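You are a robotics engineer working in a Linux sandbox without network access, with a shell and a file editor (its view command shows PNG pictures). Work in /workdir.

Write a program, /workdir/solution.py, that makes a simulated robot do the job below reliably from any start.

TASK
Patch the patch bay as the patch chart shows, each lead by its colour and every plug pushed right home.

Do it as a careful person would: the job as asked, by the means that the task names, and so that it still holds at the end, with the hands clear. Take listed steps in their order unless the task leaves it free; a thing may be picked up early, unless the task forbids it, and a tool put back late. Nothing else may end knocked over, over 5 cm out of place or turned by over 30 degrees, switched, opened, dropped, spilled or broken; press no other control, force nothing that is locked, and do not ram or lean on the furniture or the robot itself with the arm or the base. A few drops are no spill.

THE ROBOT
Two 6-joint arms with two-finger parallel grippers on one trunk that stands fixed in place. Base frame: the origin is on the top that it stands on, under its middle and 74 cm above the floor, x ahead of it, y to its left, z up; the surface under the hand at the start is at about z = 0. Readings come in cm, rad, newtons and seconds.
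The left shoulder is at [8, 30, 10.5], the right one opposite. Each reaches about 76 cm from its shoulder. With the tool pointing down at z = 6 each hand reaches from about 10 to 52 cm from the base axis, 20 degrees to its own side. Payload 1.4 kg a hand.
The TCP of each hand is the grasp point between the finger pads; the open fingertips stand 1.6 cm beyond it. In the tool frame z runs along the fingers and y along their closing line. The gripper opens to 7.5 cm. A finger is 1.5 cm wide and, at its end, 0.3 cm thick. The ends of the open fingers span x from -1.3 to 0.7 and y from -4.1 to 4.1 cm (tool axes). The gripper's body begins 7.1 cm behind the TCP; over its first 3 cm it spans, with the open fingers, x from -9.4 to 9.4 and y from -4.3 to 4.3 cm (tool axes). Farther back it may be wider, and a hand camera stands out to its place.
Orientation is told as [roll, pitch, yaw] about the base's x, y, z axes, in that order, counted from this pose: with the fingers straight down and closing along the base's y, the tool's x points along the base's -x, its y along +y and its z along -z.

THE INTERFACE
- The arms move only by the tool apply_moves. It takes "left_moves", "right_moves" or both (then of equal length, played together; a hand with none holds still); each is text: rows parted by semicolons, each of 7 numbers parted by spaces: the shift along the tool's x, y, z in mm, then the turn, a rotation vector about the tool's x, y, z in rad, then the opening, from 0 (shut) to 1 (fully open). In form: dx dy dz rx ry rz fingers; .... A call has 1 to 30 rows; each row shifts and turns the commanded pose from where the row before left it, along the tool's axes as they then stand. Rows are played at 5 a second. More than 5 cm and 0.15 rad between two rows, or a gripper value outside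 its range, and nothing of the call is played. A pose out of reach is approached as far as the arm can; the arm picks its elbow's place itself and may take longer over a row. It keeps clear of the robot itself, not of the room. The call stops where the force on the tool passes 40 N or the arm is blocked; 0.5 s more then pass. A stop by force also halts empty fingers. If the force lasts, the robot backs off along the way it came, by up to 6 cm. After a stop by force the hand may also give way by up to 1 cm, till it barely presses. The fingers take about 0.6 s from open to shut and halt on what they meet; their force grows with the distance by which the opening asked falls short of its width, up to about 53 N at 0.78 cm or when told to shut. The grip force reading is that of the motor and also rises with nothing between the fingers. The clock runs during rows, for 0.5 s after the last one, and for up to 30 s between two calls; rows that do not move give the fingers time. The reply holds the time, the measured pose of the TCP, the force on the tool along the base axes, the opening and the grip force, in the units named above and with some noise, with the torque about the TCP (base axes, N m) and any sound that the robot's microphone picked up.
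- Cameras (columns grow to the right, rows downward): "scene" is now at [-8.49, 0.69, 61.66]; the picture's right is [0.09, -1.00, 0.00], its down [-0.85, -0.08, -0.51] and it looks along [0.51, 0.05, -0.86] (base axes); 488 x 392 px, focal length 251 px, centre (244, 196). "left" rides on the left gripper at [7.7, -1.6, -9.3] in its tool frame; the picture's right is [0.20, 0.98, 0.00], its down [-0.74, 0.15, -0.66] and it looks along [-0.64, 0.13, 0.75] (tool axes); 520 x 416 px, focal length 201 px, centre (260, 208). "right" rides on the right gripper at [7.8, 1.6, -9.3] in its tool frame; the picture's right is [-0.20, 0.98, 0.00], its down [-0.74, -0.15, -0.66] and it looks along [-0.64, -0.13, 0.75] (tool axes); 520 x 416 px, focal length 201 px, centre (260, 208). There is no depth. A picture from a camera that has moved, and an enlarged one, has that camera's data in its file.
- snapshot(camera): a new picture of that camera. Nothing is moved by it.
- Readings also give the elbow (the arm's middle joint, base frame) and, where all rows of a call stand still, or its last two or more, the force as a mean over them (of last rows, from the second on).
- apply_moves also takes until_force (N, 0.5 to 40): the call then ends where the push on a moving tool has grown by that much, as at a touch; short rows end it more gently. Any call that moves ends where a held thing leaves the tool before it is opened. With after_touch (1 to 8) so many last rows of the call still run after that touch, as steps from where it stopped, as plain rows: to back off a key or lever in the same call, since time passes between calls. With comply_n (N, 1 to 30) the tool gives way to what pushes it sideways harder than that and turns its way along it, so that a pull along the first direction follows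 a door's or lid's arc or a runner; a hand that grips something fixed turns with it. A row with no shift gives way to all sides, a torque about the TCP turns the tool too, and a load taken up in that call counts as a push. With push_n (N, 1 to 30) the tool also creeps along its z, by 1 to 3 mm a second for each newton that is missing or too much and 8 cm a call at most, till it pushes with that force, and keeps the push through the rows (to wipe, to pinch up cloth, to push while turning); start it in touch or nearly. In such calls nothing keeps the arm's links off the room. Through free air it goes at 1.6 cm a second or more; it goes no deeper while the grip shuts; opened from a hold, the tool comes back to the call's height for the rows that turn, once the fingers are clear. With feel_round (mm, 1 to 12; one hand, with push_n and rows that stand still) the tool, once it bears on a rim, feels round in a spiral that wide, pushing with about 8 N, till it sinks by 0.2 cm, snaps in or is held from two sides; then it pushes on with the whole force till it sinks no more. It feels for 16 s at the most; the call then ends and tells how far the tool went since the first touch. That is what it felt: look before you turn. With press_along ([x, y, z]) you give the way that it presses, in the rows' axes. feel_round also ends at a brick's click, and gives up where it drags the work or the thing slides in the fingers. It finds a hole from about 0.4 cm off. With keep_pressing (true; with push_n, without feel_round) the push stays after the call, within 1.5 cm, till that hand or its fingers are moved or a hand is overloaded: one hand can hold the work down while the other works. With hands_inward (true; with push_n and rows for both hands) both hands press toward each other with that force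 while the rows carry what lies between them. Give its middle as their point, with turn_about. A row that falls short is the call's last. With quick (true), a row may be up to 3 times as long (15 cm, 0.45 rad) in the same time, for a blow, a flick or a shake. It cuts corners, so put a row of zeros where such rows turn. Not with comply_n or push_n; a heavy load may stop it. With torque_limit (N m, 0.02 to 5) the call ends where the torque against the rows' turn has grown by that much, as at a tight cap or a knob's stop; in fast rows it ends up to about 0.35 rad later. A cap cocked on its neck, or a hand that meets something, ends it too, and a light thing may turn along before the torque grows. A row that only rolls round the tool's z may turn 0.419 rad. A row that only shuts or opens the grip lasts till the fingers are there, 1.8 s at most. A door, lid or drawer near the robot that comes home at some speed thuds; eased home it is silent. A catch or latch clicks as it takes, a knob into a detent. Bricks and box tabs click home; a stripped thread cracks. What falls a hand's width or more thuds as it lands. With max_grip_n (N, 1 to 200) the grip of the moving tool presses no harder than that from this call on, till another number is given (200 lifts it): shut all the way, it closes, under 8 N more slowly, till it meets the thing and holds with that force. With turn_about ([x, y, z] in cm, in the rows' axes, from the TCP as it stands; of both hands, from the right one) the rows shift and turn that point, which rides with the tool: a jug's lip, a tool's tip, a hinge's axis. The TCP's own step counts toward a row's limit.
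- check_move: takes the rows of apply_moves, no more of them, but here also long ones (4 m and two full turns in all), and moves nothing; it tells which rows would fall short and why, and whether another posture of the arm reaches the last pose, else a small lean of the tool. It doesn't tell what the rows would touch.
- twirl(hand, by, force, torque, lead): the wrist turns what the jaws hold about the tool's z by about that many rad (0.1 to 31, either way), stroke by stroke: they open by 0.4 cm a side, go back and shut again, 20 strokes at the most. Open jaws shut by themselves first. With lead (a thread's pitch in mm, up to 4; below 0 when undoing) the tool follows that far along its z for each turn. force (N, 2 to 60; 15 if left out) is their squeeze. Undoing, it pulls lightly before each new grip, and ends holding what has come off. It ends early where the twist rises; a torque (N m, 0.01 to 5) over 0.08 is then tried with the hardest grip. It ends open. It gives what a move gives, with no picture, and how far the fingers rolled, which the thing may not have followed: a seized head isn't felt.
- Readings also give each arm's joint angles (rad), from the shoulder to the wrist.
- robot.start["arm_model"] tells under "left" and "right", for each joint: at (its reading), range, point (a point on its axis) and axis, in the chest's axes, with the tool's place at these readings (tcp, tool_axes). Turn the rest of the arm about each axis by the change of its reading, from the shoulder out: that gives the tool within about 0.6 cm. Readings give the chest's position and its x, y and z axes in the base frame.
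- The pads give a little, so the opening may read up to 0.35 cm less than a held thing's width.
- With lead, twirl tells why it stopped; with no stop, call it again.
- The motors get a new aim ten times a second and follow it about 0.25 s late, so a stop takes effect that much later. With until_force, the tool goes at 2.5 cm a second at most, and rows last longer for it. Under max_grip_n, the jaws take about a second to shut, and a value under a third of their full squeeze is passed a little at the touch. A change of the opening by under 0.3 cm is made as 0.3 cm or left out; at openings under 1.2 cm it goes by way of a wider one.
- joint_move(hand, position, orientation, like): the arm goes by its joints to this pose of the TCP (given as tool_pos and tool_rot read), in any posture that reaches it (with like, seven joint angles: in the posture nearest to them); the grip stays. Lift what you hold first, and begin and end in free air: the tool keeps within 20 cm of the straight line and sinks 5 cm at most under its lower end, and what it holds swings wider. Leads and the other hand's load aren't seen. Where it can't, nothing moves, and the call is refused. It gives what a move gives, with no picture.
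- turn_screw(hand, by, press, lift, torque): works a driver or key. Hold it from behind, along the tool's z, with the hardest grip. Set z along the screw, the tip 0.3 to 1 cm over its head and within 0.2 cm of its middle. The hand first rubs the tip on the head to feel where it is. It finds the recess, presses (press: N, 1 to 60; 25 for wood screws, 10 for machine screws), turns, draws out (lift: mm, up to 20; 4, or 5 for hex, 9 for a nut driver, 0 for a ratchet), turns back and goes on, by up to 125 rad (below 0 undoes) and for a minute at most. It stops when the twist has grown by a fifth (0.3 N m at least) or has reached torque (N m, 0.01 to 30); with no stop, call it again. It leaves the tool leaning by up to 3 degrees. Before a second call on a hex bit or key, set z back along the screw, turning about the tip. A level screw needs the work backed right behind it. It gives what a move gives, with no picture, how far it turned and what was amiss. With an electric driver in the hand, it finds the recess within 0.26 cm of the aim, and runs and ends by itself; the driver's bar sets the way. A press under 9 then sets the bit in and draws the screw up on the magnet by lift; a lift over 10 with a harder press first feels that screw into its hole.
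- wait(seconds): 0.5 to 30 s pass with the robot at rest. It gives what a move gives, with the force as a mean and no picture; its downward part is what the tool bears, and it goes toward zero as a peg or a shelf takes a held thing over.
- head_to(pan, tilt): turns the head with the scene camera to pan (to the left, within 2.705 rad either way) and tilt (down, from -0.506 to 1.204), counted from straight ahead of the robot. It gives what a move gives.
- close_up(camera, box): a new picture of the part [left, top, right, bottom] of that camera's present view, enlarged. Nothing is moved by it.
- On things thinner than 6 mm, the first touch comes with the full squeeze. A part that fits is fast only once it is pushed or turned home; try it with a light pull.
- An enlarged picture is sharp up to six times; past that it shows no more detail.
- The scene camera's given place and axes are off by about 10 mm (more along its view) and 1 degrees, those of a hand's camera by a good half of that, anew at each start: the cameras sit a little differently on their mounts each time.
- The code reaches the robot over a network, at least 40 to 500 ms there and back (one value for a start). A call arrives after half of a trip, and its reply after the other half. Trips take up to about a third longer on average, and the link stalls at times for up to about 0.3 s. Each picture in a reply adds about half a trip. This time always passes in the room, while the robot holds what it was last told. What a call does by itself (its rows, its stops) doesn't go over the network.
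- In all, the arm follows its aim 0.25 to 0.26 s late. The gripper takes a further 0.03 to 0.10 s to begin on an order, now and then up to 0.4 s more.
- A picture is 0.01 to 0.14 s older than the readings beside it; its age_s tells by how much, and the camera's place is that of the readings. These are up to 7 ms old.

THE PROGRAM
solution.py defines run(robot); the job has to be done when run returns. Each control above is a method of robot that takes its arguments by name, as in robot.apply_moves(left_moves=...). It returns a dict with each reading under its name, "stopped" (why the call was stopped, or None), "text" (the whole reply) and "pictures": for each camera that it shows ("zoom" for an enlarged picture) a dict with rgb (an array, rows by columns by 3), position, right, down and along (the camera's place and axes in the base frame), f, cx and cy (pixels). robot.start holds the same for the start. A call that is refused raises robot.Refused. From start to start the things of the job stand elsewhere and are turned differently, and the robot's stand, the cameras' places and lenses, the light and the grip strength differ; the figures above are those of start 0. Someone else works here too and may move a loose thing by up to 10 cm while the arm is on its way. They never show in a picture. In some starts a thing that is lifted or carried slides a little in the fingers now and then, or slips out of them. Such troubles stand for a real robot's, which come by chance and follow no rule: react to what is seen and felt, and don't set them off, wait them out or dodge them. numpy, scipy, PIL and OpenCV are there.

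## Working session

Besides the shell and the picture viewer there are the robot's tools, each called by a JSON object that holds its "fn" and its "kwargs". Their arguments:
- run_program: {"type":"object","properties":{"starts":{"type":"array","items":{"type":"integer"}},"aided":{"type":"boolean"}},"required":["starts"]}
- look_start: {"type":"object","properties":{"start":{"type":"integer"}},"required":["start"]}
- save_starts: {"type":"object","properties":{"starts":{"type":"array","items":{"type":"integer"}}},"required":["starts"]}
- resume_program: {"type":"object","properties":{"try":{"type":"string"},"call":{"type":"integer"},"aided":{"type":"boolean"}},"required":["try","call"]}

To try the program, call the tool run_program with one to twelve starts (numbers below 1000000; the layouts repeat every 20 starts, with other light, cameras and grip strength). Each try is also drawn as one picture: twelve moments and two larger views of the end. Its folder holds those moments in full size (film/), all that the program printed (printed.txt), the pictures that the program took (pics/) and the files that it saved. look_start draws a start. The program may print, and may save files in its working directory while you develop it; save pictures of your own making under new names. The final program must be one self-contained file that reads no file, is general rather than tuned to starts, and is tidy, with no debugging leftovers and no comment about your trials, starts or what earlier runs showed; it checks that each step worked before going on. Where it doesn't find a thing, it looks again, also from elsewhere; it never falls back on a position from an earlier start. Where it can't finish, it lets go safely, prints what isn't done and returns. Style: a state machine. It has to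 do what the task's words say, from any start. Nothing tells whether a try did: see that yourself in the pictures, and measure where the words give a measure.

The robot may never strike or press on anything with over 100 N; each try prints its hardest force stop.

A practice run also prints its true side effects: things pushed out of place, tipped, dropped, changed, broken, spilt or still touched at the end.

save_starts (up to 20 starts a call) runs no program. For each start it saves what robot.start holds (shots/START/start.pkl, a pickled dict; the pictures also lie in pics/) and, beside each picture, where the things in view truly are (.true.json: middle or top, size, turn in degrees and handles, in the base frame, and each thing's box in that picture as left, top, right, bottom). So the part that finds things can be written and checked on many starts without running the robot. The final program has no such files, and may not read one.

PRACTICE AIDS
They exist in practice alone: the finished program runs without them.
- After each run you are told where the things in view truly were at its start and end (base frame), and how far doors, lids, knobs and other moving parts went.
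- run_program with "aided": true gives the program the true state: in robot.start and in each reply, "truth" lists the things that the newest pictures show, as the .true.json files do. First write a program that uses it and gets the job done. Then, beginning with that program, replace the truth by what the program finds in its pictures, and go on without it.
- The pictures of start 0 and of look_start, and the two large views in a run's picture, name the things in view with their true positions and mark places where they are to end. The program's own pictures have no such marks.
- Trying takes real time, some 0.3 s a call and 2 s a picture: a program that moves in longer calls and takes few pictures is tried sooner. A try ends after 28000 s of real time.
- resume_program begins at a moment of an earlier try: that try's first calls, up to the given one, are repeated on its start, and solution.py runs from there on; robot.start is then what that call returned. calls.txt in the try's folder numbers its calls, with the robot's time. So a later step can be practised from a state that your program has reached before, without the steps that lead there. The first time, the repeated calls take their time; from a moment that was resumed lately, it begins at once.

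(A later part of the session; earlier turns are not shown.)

View /workdir/v/a.png

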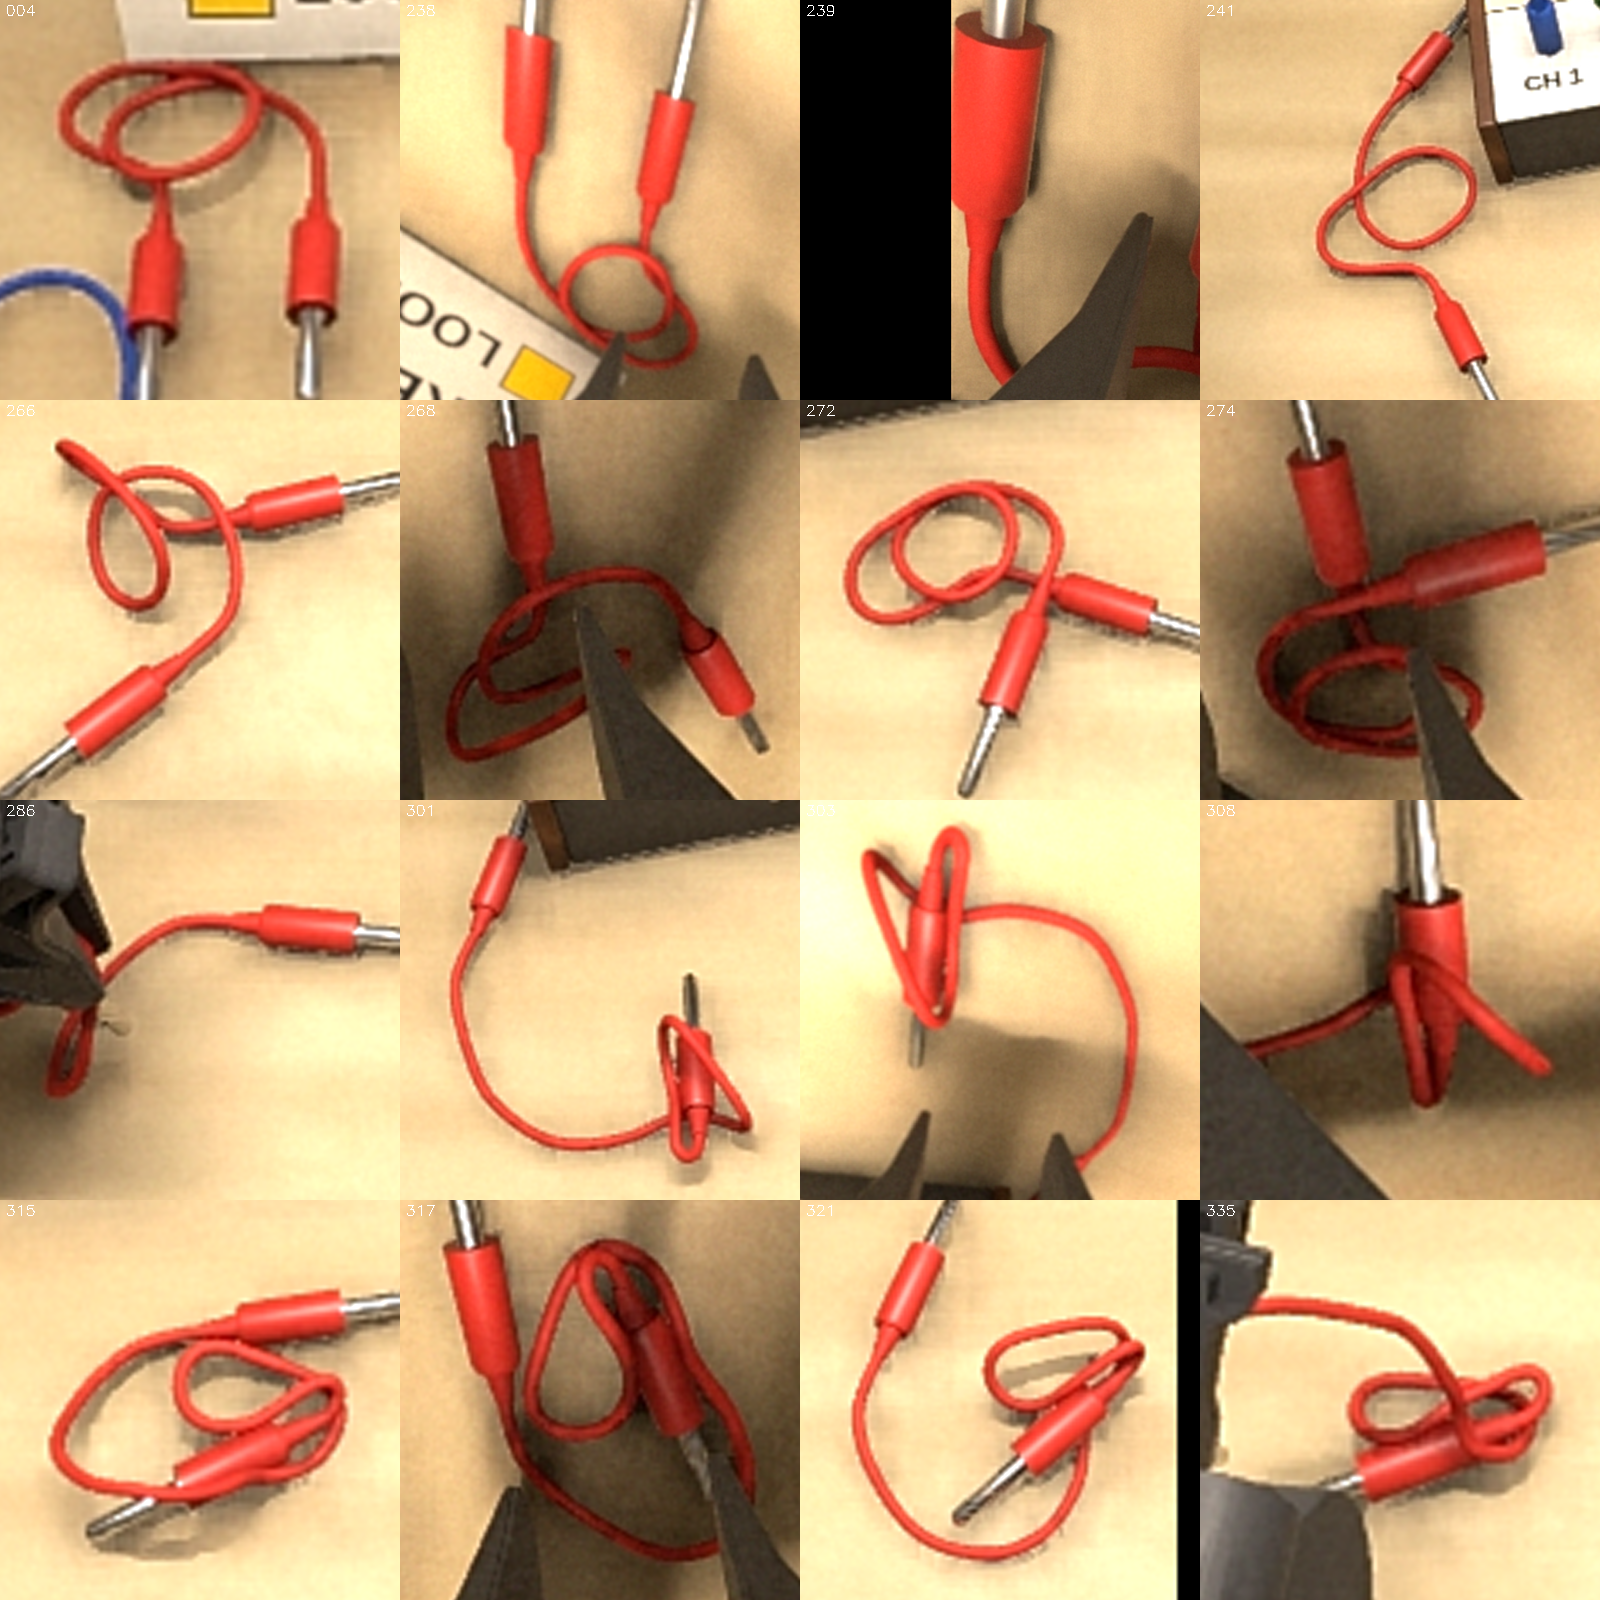

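```bash
cd /workdir && wc -l src/*.py && cat src/a_head.py && cat src/k_job.py
```

```text
    83 src/a_head.py
    99 src/b_view.py
   265 src/c_plug.py
   107 src/d_bay.py
    96 src/e_chart.py
   253 src/f_arm.py
   492 src/g_plan.py
   352 src/h_eyes.py
   754 src/k_job.py
    33 src/x_debug.py
  2534 total
"""Patches a patch bay as its chart shows.

One hand, the giver, picks a lying plug by its pin and stands it up. The other, the taker, takes it by
the barrel, finds the jack with its own camera and rocks the plug in under a firm push until it snaps
home. Meanwhile the giver holds the lead's second plug, so that it can't swing out of reach.
Lengths are in cm, in the robot's base frame unless a name says otherwise.
"""
import contextlib
import copy
import enum
import functools
import itertools
import re
from collections import Counter, namedtuple

import cv2
import numpy as np
from scipy.optimize import least_squares
from scipy.signal import detrend
from scipy.spatial.transform import Rotation

UP = np.array([0.0, 0.0, 1.0])

# A plug: a pin, then a barrel. It is told by the barrel's middle and the direction of the pin.
PIN_LENGTH, PIN_RADIUS = 3.0, 0.32
BARREL_HALF, BARREL_RADIUS = 1.6, 0.7
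TIP = BARREL_HALF + PIN_LENGTH
# Their profiles, as (place along the axis, radius).
BARREL = [(-BARREL_HALF, 0.54), (0.18 - BARREL_HALF, BARREL_RADIUS), (BARREL_HALF - 0.02, BARREL_RADIUS)]
PIN = [(BARREL_HALF, PIN_RADIUS), (TIP - 0.14, PIN_RADIUS), (TIP, 0.2)]
Plug = namedtuple('Plug', 'centre axis score')

# The bay, in its own axes: x to the back, y to the left, z up, from the middle of the panel.
PANEL_Z = 5.8
BAY_HALF = np.array([6.7, 13.8])
JACKS = np.array([[[x, 10.0 - 4.0 * column, 0.0] for column in range(6)] for x in (2.5, -2.5)])
Pose = namedtuple('Pose', 'p R')


def unit(v):
    v = np.asarray(v, float)
    return v / np.linalg.norm(v, axis=-1, keepdims=True)


def turn(rotvec):
    return Rotation.from_rotvec(rotvec).as_matrix()


def rotvec(matrix):
    return Rotation.from_matrix(matrix).as_rotvec()


def turn_onto(a, b):
    """The smallest rotation that takes the unit vector a to b."""
    w = np.cross(a, b)
    return turn(w * np.arctan2(np.linalg.norm(w), a @ b) / max(np.linalg.norm(w), 1e-9))


def heading(degrees):
    a = np.radians(degrees)
    return np.stack([np.cos(a), np.sin(a), 0 * a], -1)


def bearing(v):
    return float(np.degrees(np.arctan2(v[1], v[0])))


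def about_z(degrees):
    return turn(np.radians(degrees) * UP)


def flat_distance(a, b):
    return float(np.hypot(a[0] - b[0], a[1] - b[1]))


def rear(plug):
    return plug.centre - BARREL_HALF * plug.axis


def ramp(x, low, high):
    return np.clip((x - low) / (high - low), 0, 1)


# ---------------------------------------------------------------- the job

OVER_ARCHES = 7.0                      # the height over the panel from which a tip comes down between the patched leads
LOOKOUTS = ((40, 25, -75), (20, 14, -10), (26, 30, 0))      # x, y and bearing from which the left hand looks round
PIN_WIDTH, BARREL_WIDTH = (0.3, 0.8), (1.0, 1.55)           # what the fingers read when they hold these
CABLE_WIDTH = 0.42                     # and the most that they read on a cable
TRIES = 20                             # setbacks that one lead may cost
STRIKES = 5                            # setbacks in a row before the hands lay their plugs down


class State(enum.Enum):
    SET_UP = enum.auto()
    SURVEY = enum.auto()
    SEARCH = enum.auto()
    APPROACH = enum.auto()
    PICK = enum.auto()
    FREE = enum.auto()
    SHIFT = enum.auto()
    OFFER = enum.auto()
    TAKE = enum.auto()
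    DRAW = enum.auto()
    AIM = enum.auto()
    ENTER = enum.auto()
    PRESS = enum.auto()
    REGRIP = enum.auto()
    PULL = enum.auto()
    RELEASE = enum.auto()
    REVISIT = enum.auto()
    RECOVER = enum.auto()
    DONE = enum.auto()


class Patcher:
    """The state machine. Each state is a method that returns the next one."""

    def __init__(self, robot):
        self.link = Link(robot)
        self.arms = {arm.side: arm for arm in (Arm(self.link, 'left'), Arm(self.link, 'right'))}
        self.giver, self.taker = self.arms.values()
        self.room = Room(self.arms)
        self.head = self.chart = self.print_ = None
        self.setbacks = Counter()      # by colour
        self.strikes = 0
        self.sides = {}                # the side from which a lead was last picked up, by colour
        self.catches = {}              # where a lead is caught under the bay, by colour
        self.fumbles = Counter()       # tries at the loose plug of a lead that is half patched, by colour
        self.proud = {}                # jacks whose plug isn't known to be home, and how often it was revisited
        self.pinched = Counter()       # by jack, how often something has kept a plug from going home
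        self.discord = np.zeros(3)     # how far the left hand finds a plug from where the right one reads it
        # The lead in hand: its colour, the plug to pick and how, where the rest of it lies and how it was laid out.
        self.colour = self.plug = self.by_pin = self.grasp = self.bias = self.end = self.laid = self.meeting = None
        # The plug being plugged in: its jack, the hand's bearing, and how deep it is in.
        self.jack = self.held = self.target = self.yaw = self.depth = self.regripped = None

    def run(self):
        state = State.SET_UP
        while state is not State.DONE:
            note('=====', state.name, self.colour, self.jack, self.link.readings['clock'])  #DBG
            try:
                state = getattr(self, state.name.lower())()
            except self.link.troubles as trouble:
                print(f'{state.name}: {trouble}')
                note('SETBACK', state.name, trouble)  #DBG
                self.setbacks[self.colour] += 1
                self.strikes += getattr(trouble, 'strikes', 1)
                self.room.vary(self.setbacks[self.colour])
                state = State.RECOVER
        self.report()

    def report(self):
        if self.chart is None:
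            print('Not done: the bay and its chart were not made out, so nothing is patched.')
            return
        left = [f'{colour} in {("back", "front")[row]} jack {column + 1}'
                for colour in self.chart for row, column in self.open_jacks(colour)]
        left += [f'the plug in {("back", "front")[row]} jack {column + 1} pushed home' for row, column in self.proud]
        print('Not done: ' + ', '.join(left) if left else 'All leads are patched.')

    # -- what is known

    def open_jacks(self, colour):
        return [jack for jack in enumerate(self.chart[colour]) if jack not in self.room.seated]

    def plugged_jack(self, colour):
        return next((jack for jack, other in self.room.seated.items() if other == colour), None)

    def tether(self, arm):
        """The rear of the present lead's other plug, if that is plugged in or in the other hand."""
        other, jack = self.arms[-arm.side], self.plugged_jack(self.colour)
        if other.load is not None:
            return rear(placed(other.load, other.pose))
        return None if jack is None else self.room.mouth(jack) + 2 * BARREL_HALF * UP

    def leash(self, arm):
        """The point that holds the present lead, and how far from it the hand may lay its plug."""
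        if self.colour in self.catches:
            return self.catches[self.colour], flat_distance(self.catches[self.colour], arm.pose.p) - 1
        return (arm.pose.p, np.inf) if self.tether(arm) is None else (self.tether(arm), TETHER - 4)

    def pickers(self, colour):
        """The sides that may pick a lead up: those whose other hand reaches its jacks well."""
        merits = {side: min(plugging_way(self.room, self.arms[-side], jack)[0] for jack in self.open_jacks(colour))
                  for side in self.arms}
        return [side for side in merits if merits[side] > max(merits.values()) - 2.5]

    def onward(self):
        """The state that follows from what the hands hold."""
        if self.taker.load is None:
            return State.SURVEY if self.giver.load is None else State.OFFER
        unheld = self.giver.load is None and self.plugged_jack(self.colour) is None
        return State.DRAW if unheld and self.setbacks[self.colour] < TRIES - 6 else State.AIM

    def check_grip(self, arm, width):
        if not width[0] < arm.gap < width[1]:
            arm.load = None
            raise Setback(f"the {arm.hand} hand hasn't got the {self.colour} plug: its fingers are {arm.gap} cm apart")

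    # -- moving about

    def is_parked(self, arm):
        return np.linalg.norm(arm.pose.p - parked(arm.side).p) < 3

    def travel(self, arm, goal, then=()):
        """Takes a hand to a pose by the best way that the robot allows."""
        first = steps(arm.pose, ready(arm.side), 3.0, 0.13) if self.is_parked(arm) else []
        way = route(self.room, arm, first[-1] if first else arm.pose, goal, allowed=lambda way: arm.reaches(first + way))
        arm.follow([*first, *way, *then])

    def carry(self, goal):
        """Takes the taker to a pose at the bay. The giver comes along if it holds the lead's other plug."""
        if self.giver.load is None:
            self.travel(self.taker, goal)
            return
        self.check_grip(self.giver, PIN_WIDTH)
        wait = waiting_pose(self.room, self.giver, [goal, self.target.pose(self.held.plug, self.yaw, -2.0)])
        note('wait', wait.p, wait.R[:, 2])  #DBG
        self.link.follow(in_step({arm: route(self.room, arm, arm.pose, pose, alone=True)
                                  for arm, pose in ((self.giver, wait), (self.taker, goal))}))

    def park(self, arm):
        if not self.is_parked(arm):
            self.travel(arm, ready(arm.side), steps(ready(arm.side), parked(arm.side), 3.0, 0.13))

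    def back_off(self, arm, shift):
        """A short straight move, as far as it doesn't take the arm's links into anything."""
        def space(pose):
            return self.room.space(Figure(arm.side, pose, arm.gap).body)

        least, way = min(space(arm.pose) - 0.2, 0.5), steps(arm.pose, eased(arm.side, shifted(arm.pose, shift)), 2.0, 0.12)
        arm.follow(list(itertools.takewhile(lambda pose: space(pose) > least, way)) or [arm.pose])

    def lay_down(self, arm):
        """Puts the hand's plug on the table where it can be picked up again."""
        lay = resting_pose(self.room, arm.side, arm.pose, arm.load, self.pickers(self.colour), *self.leash(arm))
        if lay is None:
            raise Setback('there is no free place for the plug')
        self.travel(arm, shifted(lay, 2.5 * UP))
        arm.glide(lay, 1.0)
        arm.grip(BARREL_GAP)
        arm.load = None
        self.back_off(arm, 4 * UP)

    # -- finding out what to do next

    def set_up(self):
        """Clears the view, then reads the bay and the chart."""
        for arm in self.arms.values():
            self.park(arm)
            for lean in (-0.3, -0.3, None):
                if calibrate(arm) or lean is None:
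                    break
                arm.glide(Pose(arm.pose.p, arm.pose.R @ turn([0, -lean, 0])))
        self.head = Head(self.link, HEAD_TILT - 0.08 * self.setbacks[None])
        panel, view = self.head.find_bay(blank_print(), JACK_PATCHES)
        self.print_ = top_view(view, view.grey, panel, PRINT_HALF, PRINT_SCALE)[0]
        self.room.bay = self.head.set_level(panel)
        self.room.edges = [table_edge(self.head.lens, side) for side in (1, -1)]
        self.chart, self.room.board = self.head.read_chart()
        print('Chart (back jack, front jack):', {colour: (a + 1, b + 1) for colour, (a, b) in self.chart.items()})
        note('edges', self.room.edges, 'board', self.room.board.p, self.room.board.R[:, 0])  #DBG
        return State.SURVEY

    def survey(self):
        """Checks the bay, finds the loose plugs and chooses the next one."""
        self.colour, self.strikes = None, 0
        for arm in self.arms.values():
            self.park(arm)
        self.check_bay()
        wanted = [colour for colour in self.chart if self.open_jacks(colour) and self.setbacks[colour] < TRIES]
        for self.jack, visits in self.proud.items():
            if visits < (1 if wanted else 4):
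                self.colour = self.room.seated[self.jack]
                self.set_giver(-max(self.arms, key=lambda side: plugging_way(self.room, self.arms[side], self.jack)[0]))
                return State.REVISIT
        if not wanted:
            return State.DONE
        self.room.vary(0)
        self.find_loose()
        self.find_catches()
        begun = [colour for colour in wanted if self.plugged_jack(colour) is not None]
        if self.choose(begun or wanted):
            return State.APPROACH
        self.colour = min(begun or wanted, key=lambda colour: self.setbacks[colour])
        if not begun:
            return State.SEARCH
        # The loose plug is out of reach or sight: its lead is unplugged to draw it into the open.
        self.jack, self.fumbles[self.colour] = self.plugged_jack(self.colour), 0
        self.proud.pop(self.jack, None)
        self.set_giver(self.sides[self.colour])
        self.setbacks[self.colour] += 1
        return State.REVISIT

    def set_giver(self, side):
        self.giver, self.taker = self.arms[side], self.arms[-side]

    def check_bay(self):
        """Finds the bay again, and takes a jack that shows empty off the list of those done."""
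        panel, view = self.head.find_bay(self.print_, JACK_PATCHES + LABEL_PATCHES, self.room.bay)
        self.room.bay = level_pose(panel)
        mark(view, 'bay', panel=panel, whole=True)  #DBG
        for jack in list(self.room.seated):
            patch = (*JACKS[jack][:2], 1.0, 1.0)
            worths = match_patches(view, self.print_, [patch], panel, 0.25)[2]
            if worths.max(initial=0) > 0.85:
                print(f'The {self.room.seated.pop(jack)} plug has come out of its jack.')
                note('NOTE came out', jack)  #DBG
                self.proud.pop(jack, None)

    def find_loose(self):
        """Lists the plugs that the head sees lying about."""
        views = [self.head.look(np.array([[x, y * side, 0] for x in (8, 50) for y in (-4, 50)])) for side in (1, -1)]
        self.room.loose = []
        for colour in filter(self.open_jacks, self.chart):
            # A gleam on a dark gripper can look like a white plug.
            plugs = best_apart([plug for view in views for plug in lying_plugs(view, self.room, colour)
                                if colour != 'white' or sample(view.grey, view.project(plug.centre)) > -0.58])
            self.room.loose += [(colour, plug) for plug in plugs if self.may_be(colour, plug)][:len(self.open_jacks(colour))]
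        for view in views: mark(view, 'survey', [p for _, p in self.room.loose], whole=True)  #DBG
        note('loose', [(c[0], p.centre.round(1).tolist(), round(bearing(p.axis)), round(p.score, 2)) for c, p in self.room.loose])  #DBG

    def may_be(self, colour, plug):
< truncated lines 337-552 >
... note('offer', *seen[:2])  #DBG
            if np.all(np.abs(seen.centre - HOLD) < np.array([0.35, 0.3, 0.3]) + 0.1 * max(look - 2, 0)):
                taker.grip(0)
                if BARREL_WIDTH[0] < taker.gap < BARREL_WIDTH[1]:
                    return seen._replace(centre=seen.centre * [1, 0, 1], axis=unit(seen.axis * [1, 0, 1]))
                note('NOTE gap', taker.gap)  #DBG
                taker.grip(gap)
                break
            if look > 2 and np.linalg.norm(taker.pose.p - goal.p) > 0.9:
                note('NOTE stalled')  #DBG
                break
            x, _, z = within(plug, planned).axis
            hold = barrel_hold(plug, yaw, np.clip(np.degrees(np.arctan2(x, z)), HOLD_ANGLE - 5, HOLD_ANGLE + 6))
            goal = stand_off(hold, distance)
            taker.glide(goal, 1.0)
        taker.glide(stand_off(planned, 5), 1.5)
        return None

    def take(self):
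        """The taker takes the plug by its barrel, and the giver makes room."""
        giver, taker = self.giver, self.taker
        # Wide fingers pass a cable that leans aside, but take in one that hangs down again, and may meet the giver's.
        wide = LOOKING_GAP if self.plugged_jack(self.colour) is None else WIDE_GAP
        for yaw, gap in zip(self.meeting.yaws, (wide, BARREL_GAP, LOOKING_GAP)):
            self.check_grip(giver, PIN_WIDTH)
            seen = self.close_in(yaw, gap)
            if seen is not None:
                break
        else:
            raise Setback(f"the {taker.hand} hand doesn't get round the {self.colour} plug")
        giver.grip(LETTING_GAP)
        giver.load, taker.load, self.laid, self.strikes = None, seen, None, 0
        self.held = Held(taker, self.colour, seen)
        giver.glide(backed_off(giver.pose), 2.0)
        self.park(giver)
        self.held.measure()
        return self.onward()

    def draw(self):
        """Lifts the lead till it hangs free and lays it out straight, so that the giver can pick its second plug."""
        arm = self.taker
        self.check_grip(arm, BARREL_WIDTH)
        if self.room.from_bay(arm.pose.p * [1, 1, 0] + UP) < 2:
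            self.back_off(arm, UP * max(HANG_Z - 8 - arm.pose.p[2], 1))
        last = within(self.plug, self.laid) if self.laid and self.plug.score > 0.55 else None
        others = [plug for colour, plug in self.room.loose if colour != self.colour]
        way = drawing_way(self.room, arm, others, last) or drawing_way(self.room, arm, others, None)
        if not way:
            return State.AIM
        (hang, low, end), laid = way
        likely = placed(last or Plug(SPAN * heading(0), heading(0), 0.0), laid)._replace(score=0.0)
        note('draw', hang.p, round(bearing(hang.R[:, 2])), end.p, round(bearing(-end.R[:, 0])), end.R[:, 2], 'likely', likely.centre, last is not None)  #DBG
        hoist = [arm.pose, *route(self.room, arm, arm.pose, hang)]
        hoist = [pose for a, b in zip(hoist, hoist[1:]) for pose in steps(a, b, 1.6, 0.12)]
        # It goes up in stages, so that a lead that is hooked somewhere is noticed before it drags the bay.
        for first in range(0, len(hoist), 8):
            arm.follow(hoist[first:first + 8])
        arm.follow([hang] * 10)
        arm.follow(sweep(arm.side, hang, low, 1.5) + sweep(arm.side, low, end, 1.5))
        self.check_grip(arm, BARREL_WIDTH)
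        self.find_loose()
        self.plug = max([plug for colour, plug in self.room.loose if colour == self.colour], default=likely,
                        key=lambda plug: plug.score - 0.02 * min(flat_distance(plug.centre, likely.centre), 8))
        note('drawn', self.plug.centre - likely.centre, round(bearing(self.plug.axis) - bearing(likely.axis)), within(self.plug, laid).centre)  #DBG
        self.end, self.by_pin, self.laid = end.p, True, laid
        return State.APPROACH

    # -- plugging in

    def find_jack(self):
        """Finds the panel from a little way off, then takes the hand high over the jack."""
        held, target, arm = self.held, self.target, self.taker
        for back in (7, 10, 4, 13):
            self.yaw = plugging_way(self.room, arm, self.jack, held.plug)[1]
            if leeway(joints_for(arm.side, target.pose(held.plug, self.yaw, -PIN_LENGTH))) < 0:
                raise Setback(f"the {arm.hand} hand doesn't reach the jack", STRIKES)
            aside = -back * heading(self.yaw) @ target.panel.R.T
            self.carry(eased(arm.side, target.pose(held.plug, self.yaw, OVER_ARCHES, aside)))
            if arm.load is not None:
                held.measure()
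                arm.load = held.plug
            expected = target.mouth
            if not target.search():
                continue
            self.room.bay = level_pose(target.panel)
            if flat_distance(target.mouth, expected) < 4:
                self.carry(eased(arm.side, target.pose(held.plug, self.yaw, OVER_ARCHES)))
                return
        raise Setback("the hand's camera doesn't find the panel")

    def aim(self):
        """Brings the plug's tip square over a jack: first the one on the taker's side, which twists the lead less."""
        self.jack = max(self.open_jacks(self.colour), key=lambda jack: self.taker.side * JACKS[jack][1])
        self.target = Target(self.taker, self.room, self.print_, self.jack)
        self.find_jack()
        self.held.measure()
        if not self.held.views:
            raise Setback(f"the {self.colour} plug isn't to be seen in the fingers")
        return State.ENTER

    def come_down(self, aside=0.0):
        """Lowers the tip to just over the jack, or a place beside it, setting it right on the way.

        It comes straight down: a cable that the pin pushed along would end up under the barrel's rim.
        """
        held, target, arm = self.held, self.target, self.taker

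        def lower(*heights):
            poses = [arm.pose] + [eased(arm.side, target.pose(held.plug, self.yaw, height, aside)) for height in heights]
            arm.follow([pose for a, b in zip(poses, poses[1:]) for pose in steps(a, b, 0.9, 0.05)])

        for _ in range(6):
            if not target.look(held):
                self.find_jack()
                continue
            off = target.offset(held.tip) - aside
            if off[2] > 4.5 or not held.views:
                lower(max(off[2] - 0.6, 2.2), 2.2)
                held.measure()
            elif np.linalg.norm(off[:2]) < 0.22 + 0.2 * np.linalg.norm(aside) and off[2] < 1.1:
                return
            else:
                lower(1.4, 1.0, 0.7)

    def brush(self, quarter):
        """Draws the pin across the jack, between its neighbours, to push any cable off it."""
        side = 2.5 * heading(bearing(self.target.panel.R[:, 0]) + 90 * quarter - 45)
        self.come_down(side)
        way = [(0.3, 1), *((0.15, share) for share in np.linspace(1, -1, 10)), (0.6, -0.8), (0.7, -0.4), (0.7, -0.1), (0.7, 0)]
        self.taker.follow([self.target.pose(self.held.plug, self.yaw, height, share * side) for height, share in way], free=False)

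    def enter(self):
        """Sets the tip into the jack's mouth. After a miss it aims the other way."""
        held, target, arm = self.held, self.target, self.taker
        self.link.snapped, self.regripped, aside = False, False, np.zeros(3)
        for attempt in range(6):
            if attempt in (2, 5) or attempt == 0 and self.pinched[self.jack]:
                self.brush(self.pinched[self.jack] + attempt)
            self.come_down()
            arm.follow([target.pose(held.plug, self.yaw, height, aside) for height in (0.45, 0.3, 0, -0.3, -0.7, -1.1)], free=False)
            target.look(held)
            self.depth = target.depth(held.plug)
            if self.depth > 0.5 and np.linalg.norm(target.offset(held.root)[:2]) < 0.8:
                self.room.seated[self.jack], self.proud[self.jack], arm.load = self.colour, 0, None
                return State.PRESS
            aside = (aside - 0.6 * target.offset(held.tip)) * [1, 1, 0] + 0.04 * attempt * heading(137 * attempt)
            aside *= 0.33 / max(np.linalg.norm(aside), 0.33)
            self.back_off(arm, 2.5 * UP)
            held.measure()
        raise Setback(f"the {self.colour} plug doesn't find its jack", 3)

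    def press(self):
        """Rocks the plug about the jack's mouth under a growing push till it is heard to snap home."""
        held, arm, tip, least = self.held, self.taker, self.held.tip, self.depth - 0.5
        # The arm bends under the push, so the panel seems to be elsewhere for that long.
        target = copy.copy(self.target)
        # The hardest pushes could squash a cable under the barrel, so they are left for a plug that has stalled often.
        for push in PUSHES[:max(self.pinched[self.jack], 1) + 2]:
            upright = target.pose(held.plug, self.yaw, -min(self.depth + 1.2, PIN_LENGTH + 0.2))
            rocks = [np.radians(4) * heading(45 * k) for k in range(9)]
            path = [Pose(target.mouth + turn(w) @ (upright.p - target.mouth), turn(w) @ upright.R)
                    for w in (np.zeros(3), *rocks, np.zeros(3))]
            arm.follow(path, free=False, push=-push * UP)
            target.look(held, creeping=True)
            # The hand has sunk as far as the plug, but for what the plug may have slid in the fingers.
            least = max(least, -target.offset(tip)[2] - 0.9)
            self.depth = max(target.depth(held.plug), least)
            note('press', push, 'snap' * self.link.snapped, round(least, 2), round(self.depth, 2))  #DBG
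            if self.link.snapped:
                return State.RELEASE
            if push > PUSHES[0] and self.depth < 1.4:
                return State.PULL
            if arm.gap < BARREL_WIDTH[0] or (held.tip - tip) @ held.plug.axis < -0.7:
                break
        return State.PULL if self.regripped else State.REGRIP

    def regrip(self):
        """Lets go of a plug that has stalled in its jack, which also frees a cable that the fingers held down."""
        self.taker.relax()
        self.taker.grip(LETTING_GAP)
        return self.grip_standing(np.clip(self.depth, 0.8, 2.8))

    def grip_standing(self, depth):
        """Takes hold of the plug that stands about so deep in the jack. Gives the next state."""
        held, target, arm = self.held, self.target, self.taker
        self.regripped = True
        for miss in range(3):
            if miss:
                arm.grip(LOOKING_GAP)
            target.look()
            arm.settle(target.pose(HELD, self.yaw, 0.2 - depth - 0.3 * miss))
            arm.grip(0)
            if BARREL_WIDTH[0] < arm.gap < BARREL_WIDTH[1]:
                break
        if arm.gap < PIN_WIDTH[1]:
            self.unseat()
        self.check_grip(arm, BARREL_WIDTH)
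        target.look()
        held.plug, held.views = target.standing(depth), []
        target.look(held, creeping=True)
        self.depth = np.clip(target.depth(held.plug), depth - 0.8, PIN_LENGTH)
        held.plug = target.standing(self.depth)
        return State.PRESS if self.jack in self.proud else State.PULL

    def unseat(self):
        del self.room.seated[self.jack]
        self.proud.pop(self.jack, None)

    def pull(self):
        """Draws the plug out of its jack: it doesn't go home, or its lead has to be laid anew."""
        held, target, arm = self.held, self.target, self.taker
        stuck = self.jack in self.proud
        self.proud.setdefault(self.jack, 0)
        arm.relax()
        for height in (3.0, 6.0):
            arm.glide(eased(arm.side, target.pose(held.plug, self.yaw, height)), 0.7, free=False)
            arm.relax()
            self.check_grip(arm, BARREL_WIDTH)
            if target.offset(held.tip)[2] > 0.3:
                break
        else:
            raise Setback(f"the {self.colour} plug doesn't come out")
        self.unseat()
        arm.load = held.plug
        if stuck:
            self.pinched[self.jack] += 1
            raise Setback(f"the {self.colour} plug doesn't go home")
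        return self.onward()

    def release(self):
        """Lets go of the plug that is home."""
        arm = self.taker
        del self.proud[self.jack]
        self.strikes = 0
        arm.relax()
        arm.grip(LETTING_GAP)
        self.target.look(self.held, True); note('released', round(self.target.depth(self.held.plug), 2))  #DBG
        self.back_off(arm, arm.pose.R @ [0, 0, -3.0] + 4 * UP)
        return self.onward()

    def revisit(self):
        """Comes down with open fingers round a plug that stands in its jack."""
        arm = self.taker
        arm.opening, self.link.snapped = LOOKING_GAP / STROKE, False
        if self.jack in self.proud:
            self.proud[self.jack] += 1
        self.held, self.target = Held(arm, self.colour, HELD), Target(arm, self.room, self.print_, self.jack)
        self.find_jack()
        for height in (1.5, -1.0):
            if not self.target.look():
                raise Setback("the hand's camera has lost the panel")
            arm.glide(self.target.pose(HELD, self.yaw, height), 0.8)
        return self.grip_standing(2.8)

    # -- after a setback

    def recover(self):
        """Goes on with the plugs that are still held. After too many setbacks they are laid on the table."""
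        go_on = self.strikes < STRIKES and self.setbacks[self.colour] < TRIES
        widths = {self.giver: PIN_WIDTH, self.taker: BARREL_WIDTH}
        for arm in sorted(widths, key=lambda arm: arm.load is not None):
            self.attempt(arm.relax)
            if arm.load is not None and arm.gap > PIN_WIDTH[0]:
                if self.room.from_bay(placed(arm.load, arm.pose).centre) < TIP + 1:
                    self.attempt(self.back_off, arm, 4.5 * UP)
                if go_on and widths[arm][0] < arm.gap < widths[arm][1]:
                    continue
                self.attempt(self.lay_down, arm)
            arm.load = None
            self.retire(arm)
        if self.setbacks[None] >= STRIKES:
            return State.DONE
        return State.SET_UP if self.chart is None else self.onward()

    def retire(self, arm):
        """Opens a hand and parks it, in whatever way works."""
        if self.is_parked(arm):
            return
        self.attempt(arm.grip, LETTING_GAP)
        outward = heading(bearing(arm.pose.p - SHOULDER * [1, arm.side, 1]))
        if not self.attempt(self.back_off, arm, arm.pose.R @ [0.5, 0, -5.0]):
            self.attempt(self.back_off, arm, 5 * outward + 2 * UP)
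        if not self.attempt(self.park, arm):
            self.attempt(arm.swing_to, parked(arm.side))

    def attempt(self, action, *arguments):
        """Tells whether an action worked."""
        try:
            action(*arguments)
        except self.link.troubles as trouble:
            print(f'RECOVER: {trouble}')
            note('NOTE recover', action.__name__, str(trouble)[:50])  #DBG
            return False
        return True


def run(robot):
    Patcher(robot).run()
```

```bash
cd /workdir && sed -n 250,472p src/k_job.py
```

```text
        for colour in set(self.chart) - set(self.sides):
            found = [self.room.catch(plug) for other, plug in self.room.loose if other == colour]
            place, length = max(found, key=lambda catch: catch[1], default=(None, 0))
            self.catches.pop(colour, None)
            if length > 0:
                self.catches[colour] = place
        note('catches', self.catches)  #DBG

    def choose(self, wanted):
        """Settles on a loose plug and a hand for it: caught leads first, then near ones."""
        choices = []
        for colour in wanted:
            caught, begun, pickers = colour in self.catches, self.plugged_jack(colour) is not None, self.pickers(colour)
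            plugs = [plug for other, plug in self.room.loose if other == colour and self.fumbles[colour] < 2]
            self.room.vary(self.setbacks[colour])
            for k, (plug, by_pin) in enumerate(itertools.product(plugs, {begun, not caught})):
                grasp = best_grasp(self.room, plug, pickers if by_pin else self.arms, by_pin)
                if grasp is None:
                    continue
                end = next((other.centre for other in plugs if other is not plug), plug.centre)
                cost = grasp.cost + 0.7 * self.setbacks[colour] + 12 * max(0.6 - plug.score, 0) + 4 * self.room.whims[-1 - k]
                if caught:
                    cost += 0.3 * flat_distance(plug.centre, self.catches[colour]) - 12
                else:
                    # The lead's bend turns with the plug, and its other end should not come round toward the bay.
                    swings_back = grasp.side * (end - plug.centre) @ np.cross(plug.axis, UP) > 0
                    cost += 5 * (not by_pin) + 2 * swings_back - 3 * (colour in self.sides) + 0.08 * abs(plug.centre + end)[1]
                choices.append((cost, colour, plug, by_pin, grasp.side, end))
        if choices:
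            _, self.colour, self.plug, self.by_pin, side, self.end = min(choices, key=lambda choice: choice[0])
            self.set_giver(side)
            self.room.vary(self.setbacks[self.colour])
            self.fumbles[self.colour] += self.plugged_jack(self.colour) is not None
        return bool(choices)

    def search(self):
        """Looks for a plug with the hands' cameras, which also see behind the bay and under the leads."""
        for arm in self.arms.values():
            for x, y, yaw in LOOKOUTS:
                self.travel(arm, eased(arm.side, Pose(np.array([x, y * arm.side, 15.0]), tool_axes(yaw * arm.side, 0))))
                view = arm.look().placed(arm.pose)
                self.room.loose = [(colour, plug) for colour, plug in self.room.loose if colour != self.colour]
                self.room.loose += [(self.colour, plug) for plug in lying_plugs(view, self.room, self.colour)[:2]]
                mark(view, 'search', [p for _, p in self.room.loose])  #DBG
                if self.choose([self.colour]):
                    self.park(self.taker)
                    return State.APPROACH
            self.park(arm)
        raise Setback(f'no {self.colour} plug is in view and within reach')

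    # -- picking up

    def plan_grasp(self):
        """The grasp in the hand's own readings, which are off from the room by `bias`."""
        plug = self.plug._replace(centre=self.plug.centre - self.bias)
        for self.by_pin in (True, False) if self.by_pin and self.tether(self.giver) is None else (self.by_pin,):
            self.grasp = best_grasp(self.room, plug, [self.giver.side], self.by_pin, 0.0)
            if self.grasp is not None:
                note('grasp', self.by_pin, round(self.grasp.cost, 1), self.giver.hand, self.grasp.pose.p, self.grasp.pose.R[:, 2], self.grasp.gap, 'bias', self.bias)  #DBG
                return shifted(self.grasp.pose, self.bias)
        raise Setback(f'the {self.colour} plug lies where the {self.giver.hand} hand cannot take it')

    def adopt_plug(self, seen):
        """Takes the hand's sight of the chosen plug for the last one; a small difference is put down to the readings."""
        bias = (self.bias + seen.centre - self.plug.centre) * [1, 1, 0]
        self.bias = bias if np.linalg.norm(bias) < 2.2 else np.zeros(3)
        self.room.loose = [(colour, plug) for colour, plug in self.room.loose if plug is not self.plug]
        self.plug = seen

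    def approach(self):
        """Brings the hand over the plug, and follows the plug if it has been moved."""
        arm = self.giver
        arm.opening, self.bias = LOOKING_GAP / STROKE, np.zeros(3)
        for _ in range(3):
            pose = self.plan_grasp()
            hovers = [eased(arm.side, shifted(pose, pose.R @ [x, 0, z])) for x, z in ((-3.5, -7), (0, -7), (2, -7), (0, -11))]
            self.travel(arm, max(hovers, key=lambda hover: min(self.room.clearance(arm.side, hover, LOOKING_GAP), 1.5)))
            view, expected = arm.look().placed(arm.pose), self.plug
            found = [plug for plug in lying_plugs(view, self.room, self.colour, expected.centre, 13) if self.may_be(self.colour, plug)]
            mark(view, 'hover', found, whole=True, colour=self.colour, guess=expected)  #DBG
            note('hover', [((p.centre - expected.centre).round(1).tolist(), round(bearing(p.axis)), round(p.score, 2)) for p in found])  #DBG
            if not any(flat_distance(plug.centre, expected.centre) < 3 for plug in found):
                found += filter(None, [sight_lying(arm, self.colour, expected)])
            if not found:
                break
            seen = max(found, key=lambda plug: plug.score - 0.1 * min(flat_distance(plug.centre, expected.centre), 4))
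            stayed = flat_distance(seen.centre, expected.centre) < 3 and abs(seen.axis @ expected.axis) > 0.85
            self.adopt_plug(seen._replace(axis=np.sign(seen.axis @ expected.axis) * seen.axis) if stayed else seen)
            if stayed:
                return State.PICK
        raise Setback(f"the {self.colour} plug isn't where it was seen")

    def line_up(self):
        """Holds the hand just over the plug till a close look agrees with where it is; gives the grasp."""
        arm, pose = self.giver, self.plan_grasp()
        for _ in range(3):
            above = shifted(pose, -2.5 * pose.R[:, 2])
            if self.room.clearance(arm.side, shifted(above, -self.bias), LOOKING_GAP) < 0:
                arm.opening = self.grasp.gap / STROKE
            if np.linalg.norm(rotvec(arm.pose.R.T @ pose.R)) > 0.6:
                self.travel(arm, eased(arm.side, shifted(above, 2 * UP)))
            arm.glide(above, 2.0)
            seen = sight_lying(arm, self.colour, self.plug)
            if seen is None:
                raise Setback(f"the {self.colour} plug isn't under the hand")
            self.adopt_plug(seen)
            pose = self.plan_grasp()
            if np.linalg.norm(pose.p - 2.5 * pose.R[:, 2] - arm.pose.p) < 1.8 and np.linalg.norm(rotvec(arm.pose.R.T @ pose.R)) < 0.3:
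                break
        return pose

    def pinch(self, pose, inward):
        """Comes down to a grasp and shuts the fingers, `inward` cm farther from the plug's tip."""
        arm, ahead = self.giver, heading(bearing(self.plug.axis))
        arm.opening, goal = self.grasp.gap / STROKE, shifted(pose, -inward * ahead)
        near = shifted(goal, 1.8 * (UP if self.by_pin else -pose.R[:, 2]))
        arm.follow(steps(arm.pose, near, 0.6, 0.06) + steps(near, shifted(goal, -0.3 * UP), 0.6, 0.06), free=False)
        if not self.by_pin:
            arm.relax()
        arm.grip(0)
        for _ in range(2):
            if self.by_pin and PIN_WIDTH[1] <= arm.gap < BARREL_WIDTH[1]:
                # The fingers' slanted edges have met the barrel.
                arm.grip(self.grasp.gap)
                goal = shifted(goal, 0.55 * ahead)
                arm.follow([shifted(goal, 0.6 * UP), shifted(goal, 0.6 * UP), goal, shifted(goal, -0.3 * UP)], free=False)
                arm.grip(0)

    def pick(self):
        """Takes the plug by its pin, or by its barrel if it first has to be freed or laid elsewhere."""
        arm = self.giver
        for miss in range(2):
            if miss:
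                arm.grip(LOOKING_GAP)
            pose = self.line_up()
            self.pinch(pose, self.by_pin * (0.5 * miss + 0.4 * (self.plug.axis[2] < -0.15)))
            if arm.gap > CABLE_WIDTH:
                break
        width = (CABLE_WIDTH, PIN_WIDTH[1]) if self.by_pin else BARREL_WIDTH
        self.check_grip(arm, width)
        arm.load, self.sides[self.colour] = within(self.plug, pose), arm.side
        self.back_off(arm, 2.2 * UP - 0.5 * pose.R[:, 2])
        self.check_grip(arm, width)
        if self.by_pin:
            self.strikes = 0
            return self.onward()
        return State.FREE if self.colour in self.catches else State.SHIFT

    def free(self):
        """Draws the lead out from under the bay. It is free once it follows the hand without holding it back."""
        arm = self.giver
        path = way_out(self.room, arm.side, arm.pose, arm.load, self.catches[self.colour])
        arm.follow(path, free=False)
        held_back = np.linalg.norm(arm.pose.p - path[-1].p)
        note('free', self.catches[self.colour], path[0].p, path[-1].p, held_back)  #DBG
        arm.relax()
        self.check_grip(arm, BARREL_WIDTH)
        if held_back < 2 and np.linalg.norm(arm.pose.p - self.catches[self.colour]) > CABLE - 5:
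            del self.catches[self.colour]
        return State.SHIFT

    def shift(self):
        """Lays the giver's plug where its pin can be taken."""
        self.lay_down(self.giver)
        self.setbacks[self.colour] += 0.5
        return State.SURVEY

    # -- handing over

    def offer(self):
        """Trails the lead to the front, from under any other, and stands its plug up between the hands."""
        arm, tether = self.giver, self.tether(self.giver)
        self.check_grip(arm, PIN_WIDTH)
        if not self.is_parked(self.taker):
            self.travel(self.taker, ready(self.taker.side))
        end = self.end if tether is None else tether
        way = meeting(self.room, arm.side, arm.load, end, tether is not None, -arm.side * self.discord)
        note('meeting', way.give.p, way.yaws[0])  #DBG
        x, y, z = arm.pose.p
        front = eased(arm.side, Pose(np.array([min(x, way.give.p[0]), np.clip(y, -20, 20), z]), arm.pose.R))
        with contextlib.suppress(Snag):
            if (tether is None and flat_distance(front.p, arm.pose.p) > 3 and leeway(joints_for(arm.side, front)) > 0.04
                    and self.room.clearance(arm.side, front, arm.gap, arm.load) > 1):
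                self.travel(arm, front)
            self.travel(arm, way.give)
        self.check_grip(arm, PIN_WIDTH)
        if np.linalg.norm(arm.pose.p - way.give.p) > 2 and tether is None:
            self.catches[self.colour] = self.room.catch(self.plug)[0]
            return State.SHIFT
        self.meeting, self.end = way, way.give.p
        return State.TAKE

    def close_in(self, yaw, gap):
        """Shuts the taker's fingers round the offered barrel. Gives the plug in its axes, or None after backing off."""
        taker, offered = self.taker, placed(self.giver.load, self.giver.pose)
        plug = offered._replace(centre=offered.centre + taker.side * self.discord)
        goal = planned = barrel_hold(plug, yaw)
        taker.opening = 1.0
        self.travel(taker, stand_off(planned, 5))
        for look, distance in enumerate((2.2, 0, 0, 0, 0)):
            plug = sight_offered(taker, self.colour, plug._replace(axis=unit(plug.axis + offered.axis)), 1.0 if look else 2.8)
            if plug is None:
                break
            if look < 2:
                self.discord += 0.6 * (taker.side * (plug.centre - offered.centre) - self.discord)
            taker.opening = gap / STROKE
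            seen = within(plug, taker.pose)
            note('offer', *seen[:2])  #DBG
            if np.all(np.abs(seen.centre - HOLD) < np.array([0.35, 0.3, 0.3]) + 0.1 * max(look - 2, 0)):
                taker.grip(0)
                if BARREL_WIDTH[0] < taker.gap < BARREL_WIDTH[1]:
                    return seen._replace(centre=seen.centre * [1, 0, 1], axis=unit(seen.axis * [1, 0, 1]))
                note('NOTE gap', taker.gap)  #DBG
                taker.grip(gap)
                break
            if look > 2 and np.linalg.norm(taker.pose.p - goal.p) > 0.9:
                note('NOTE stalled')  #DBG
                break
            x, _, z = within(plug, planned).axis
            hold = barrel_hold(plug, yaw, np.clip(np.degrees(np.arctan2(x, z)), HOLD_ANGLE - 5, HOLD_ANGLE + 6))
            goal = stand_off(hold, distance)
            taker.glide(goal, 1.0)
        taker.glide(stand_off(planned, 5), 1.5)
```

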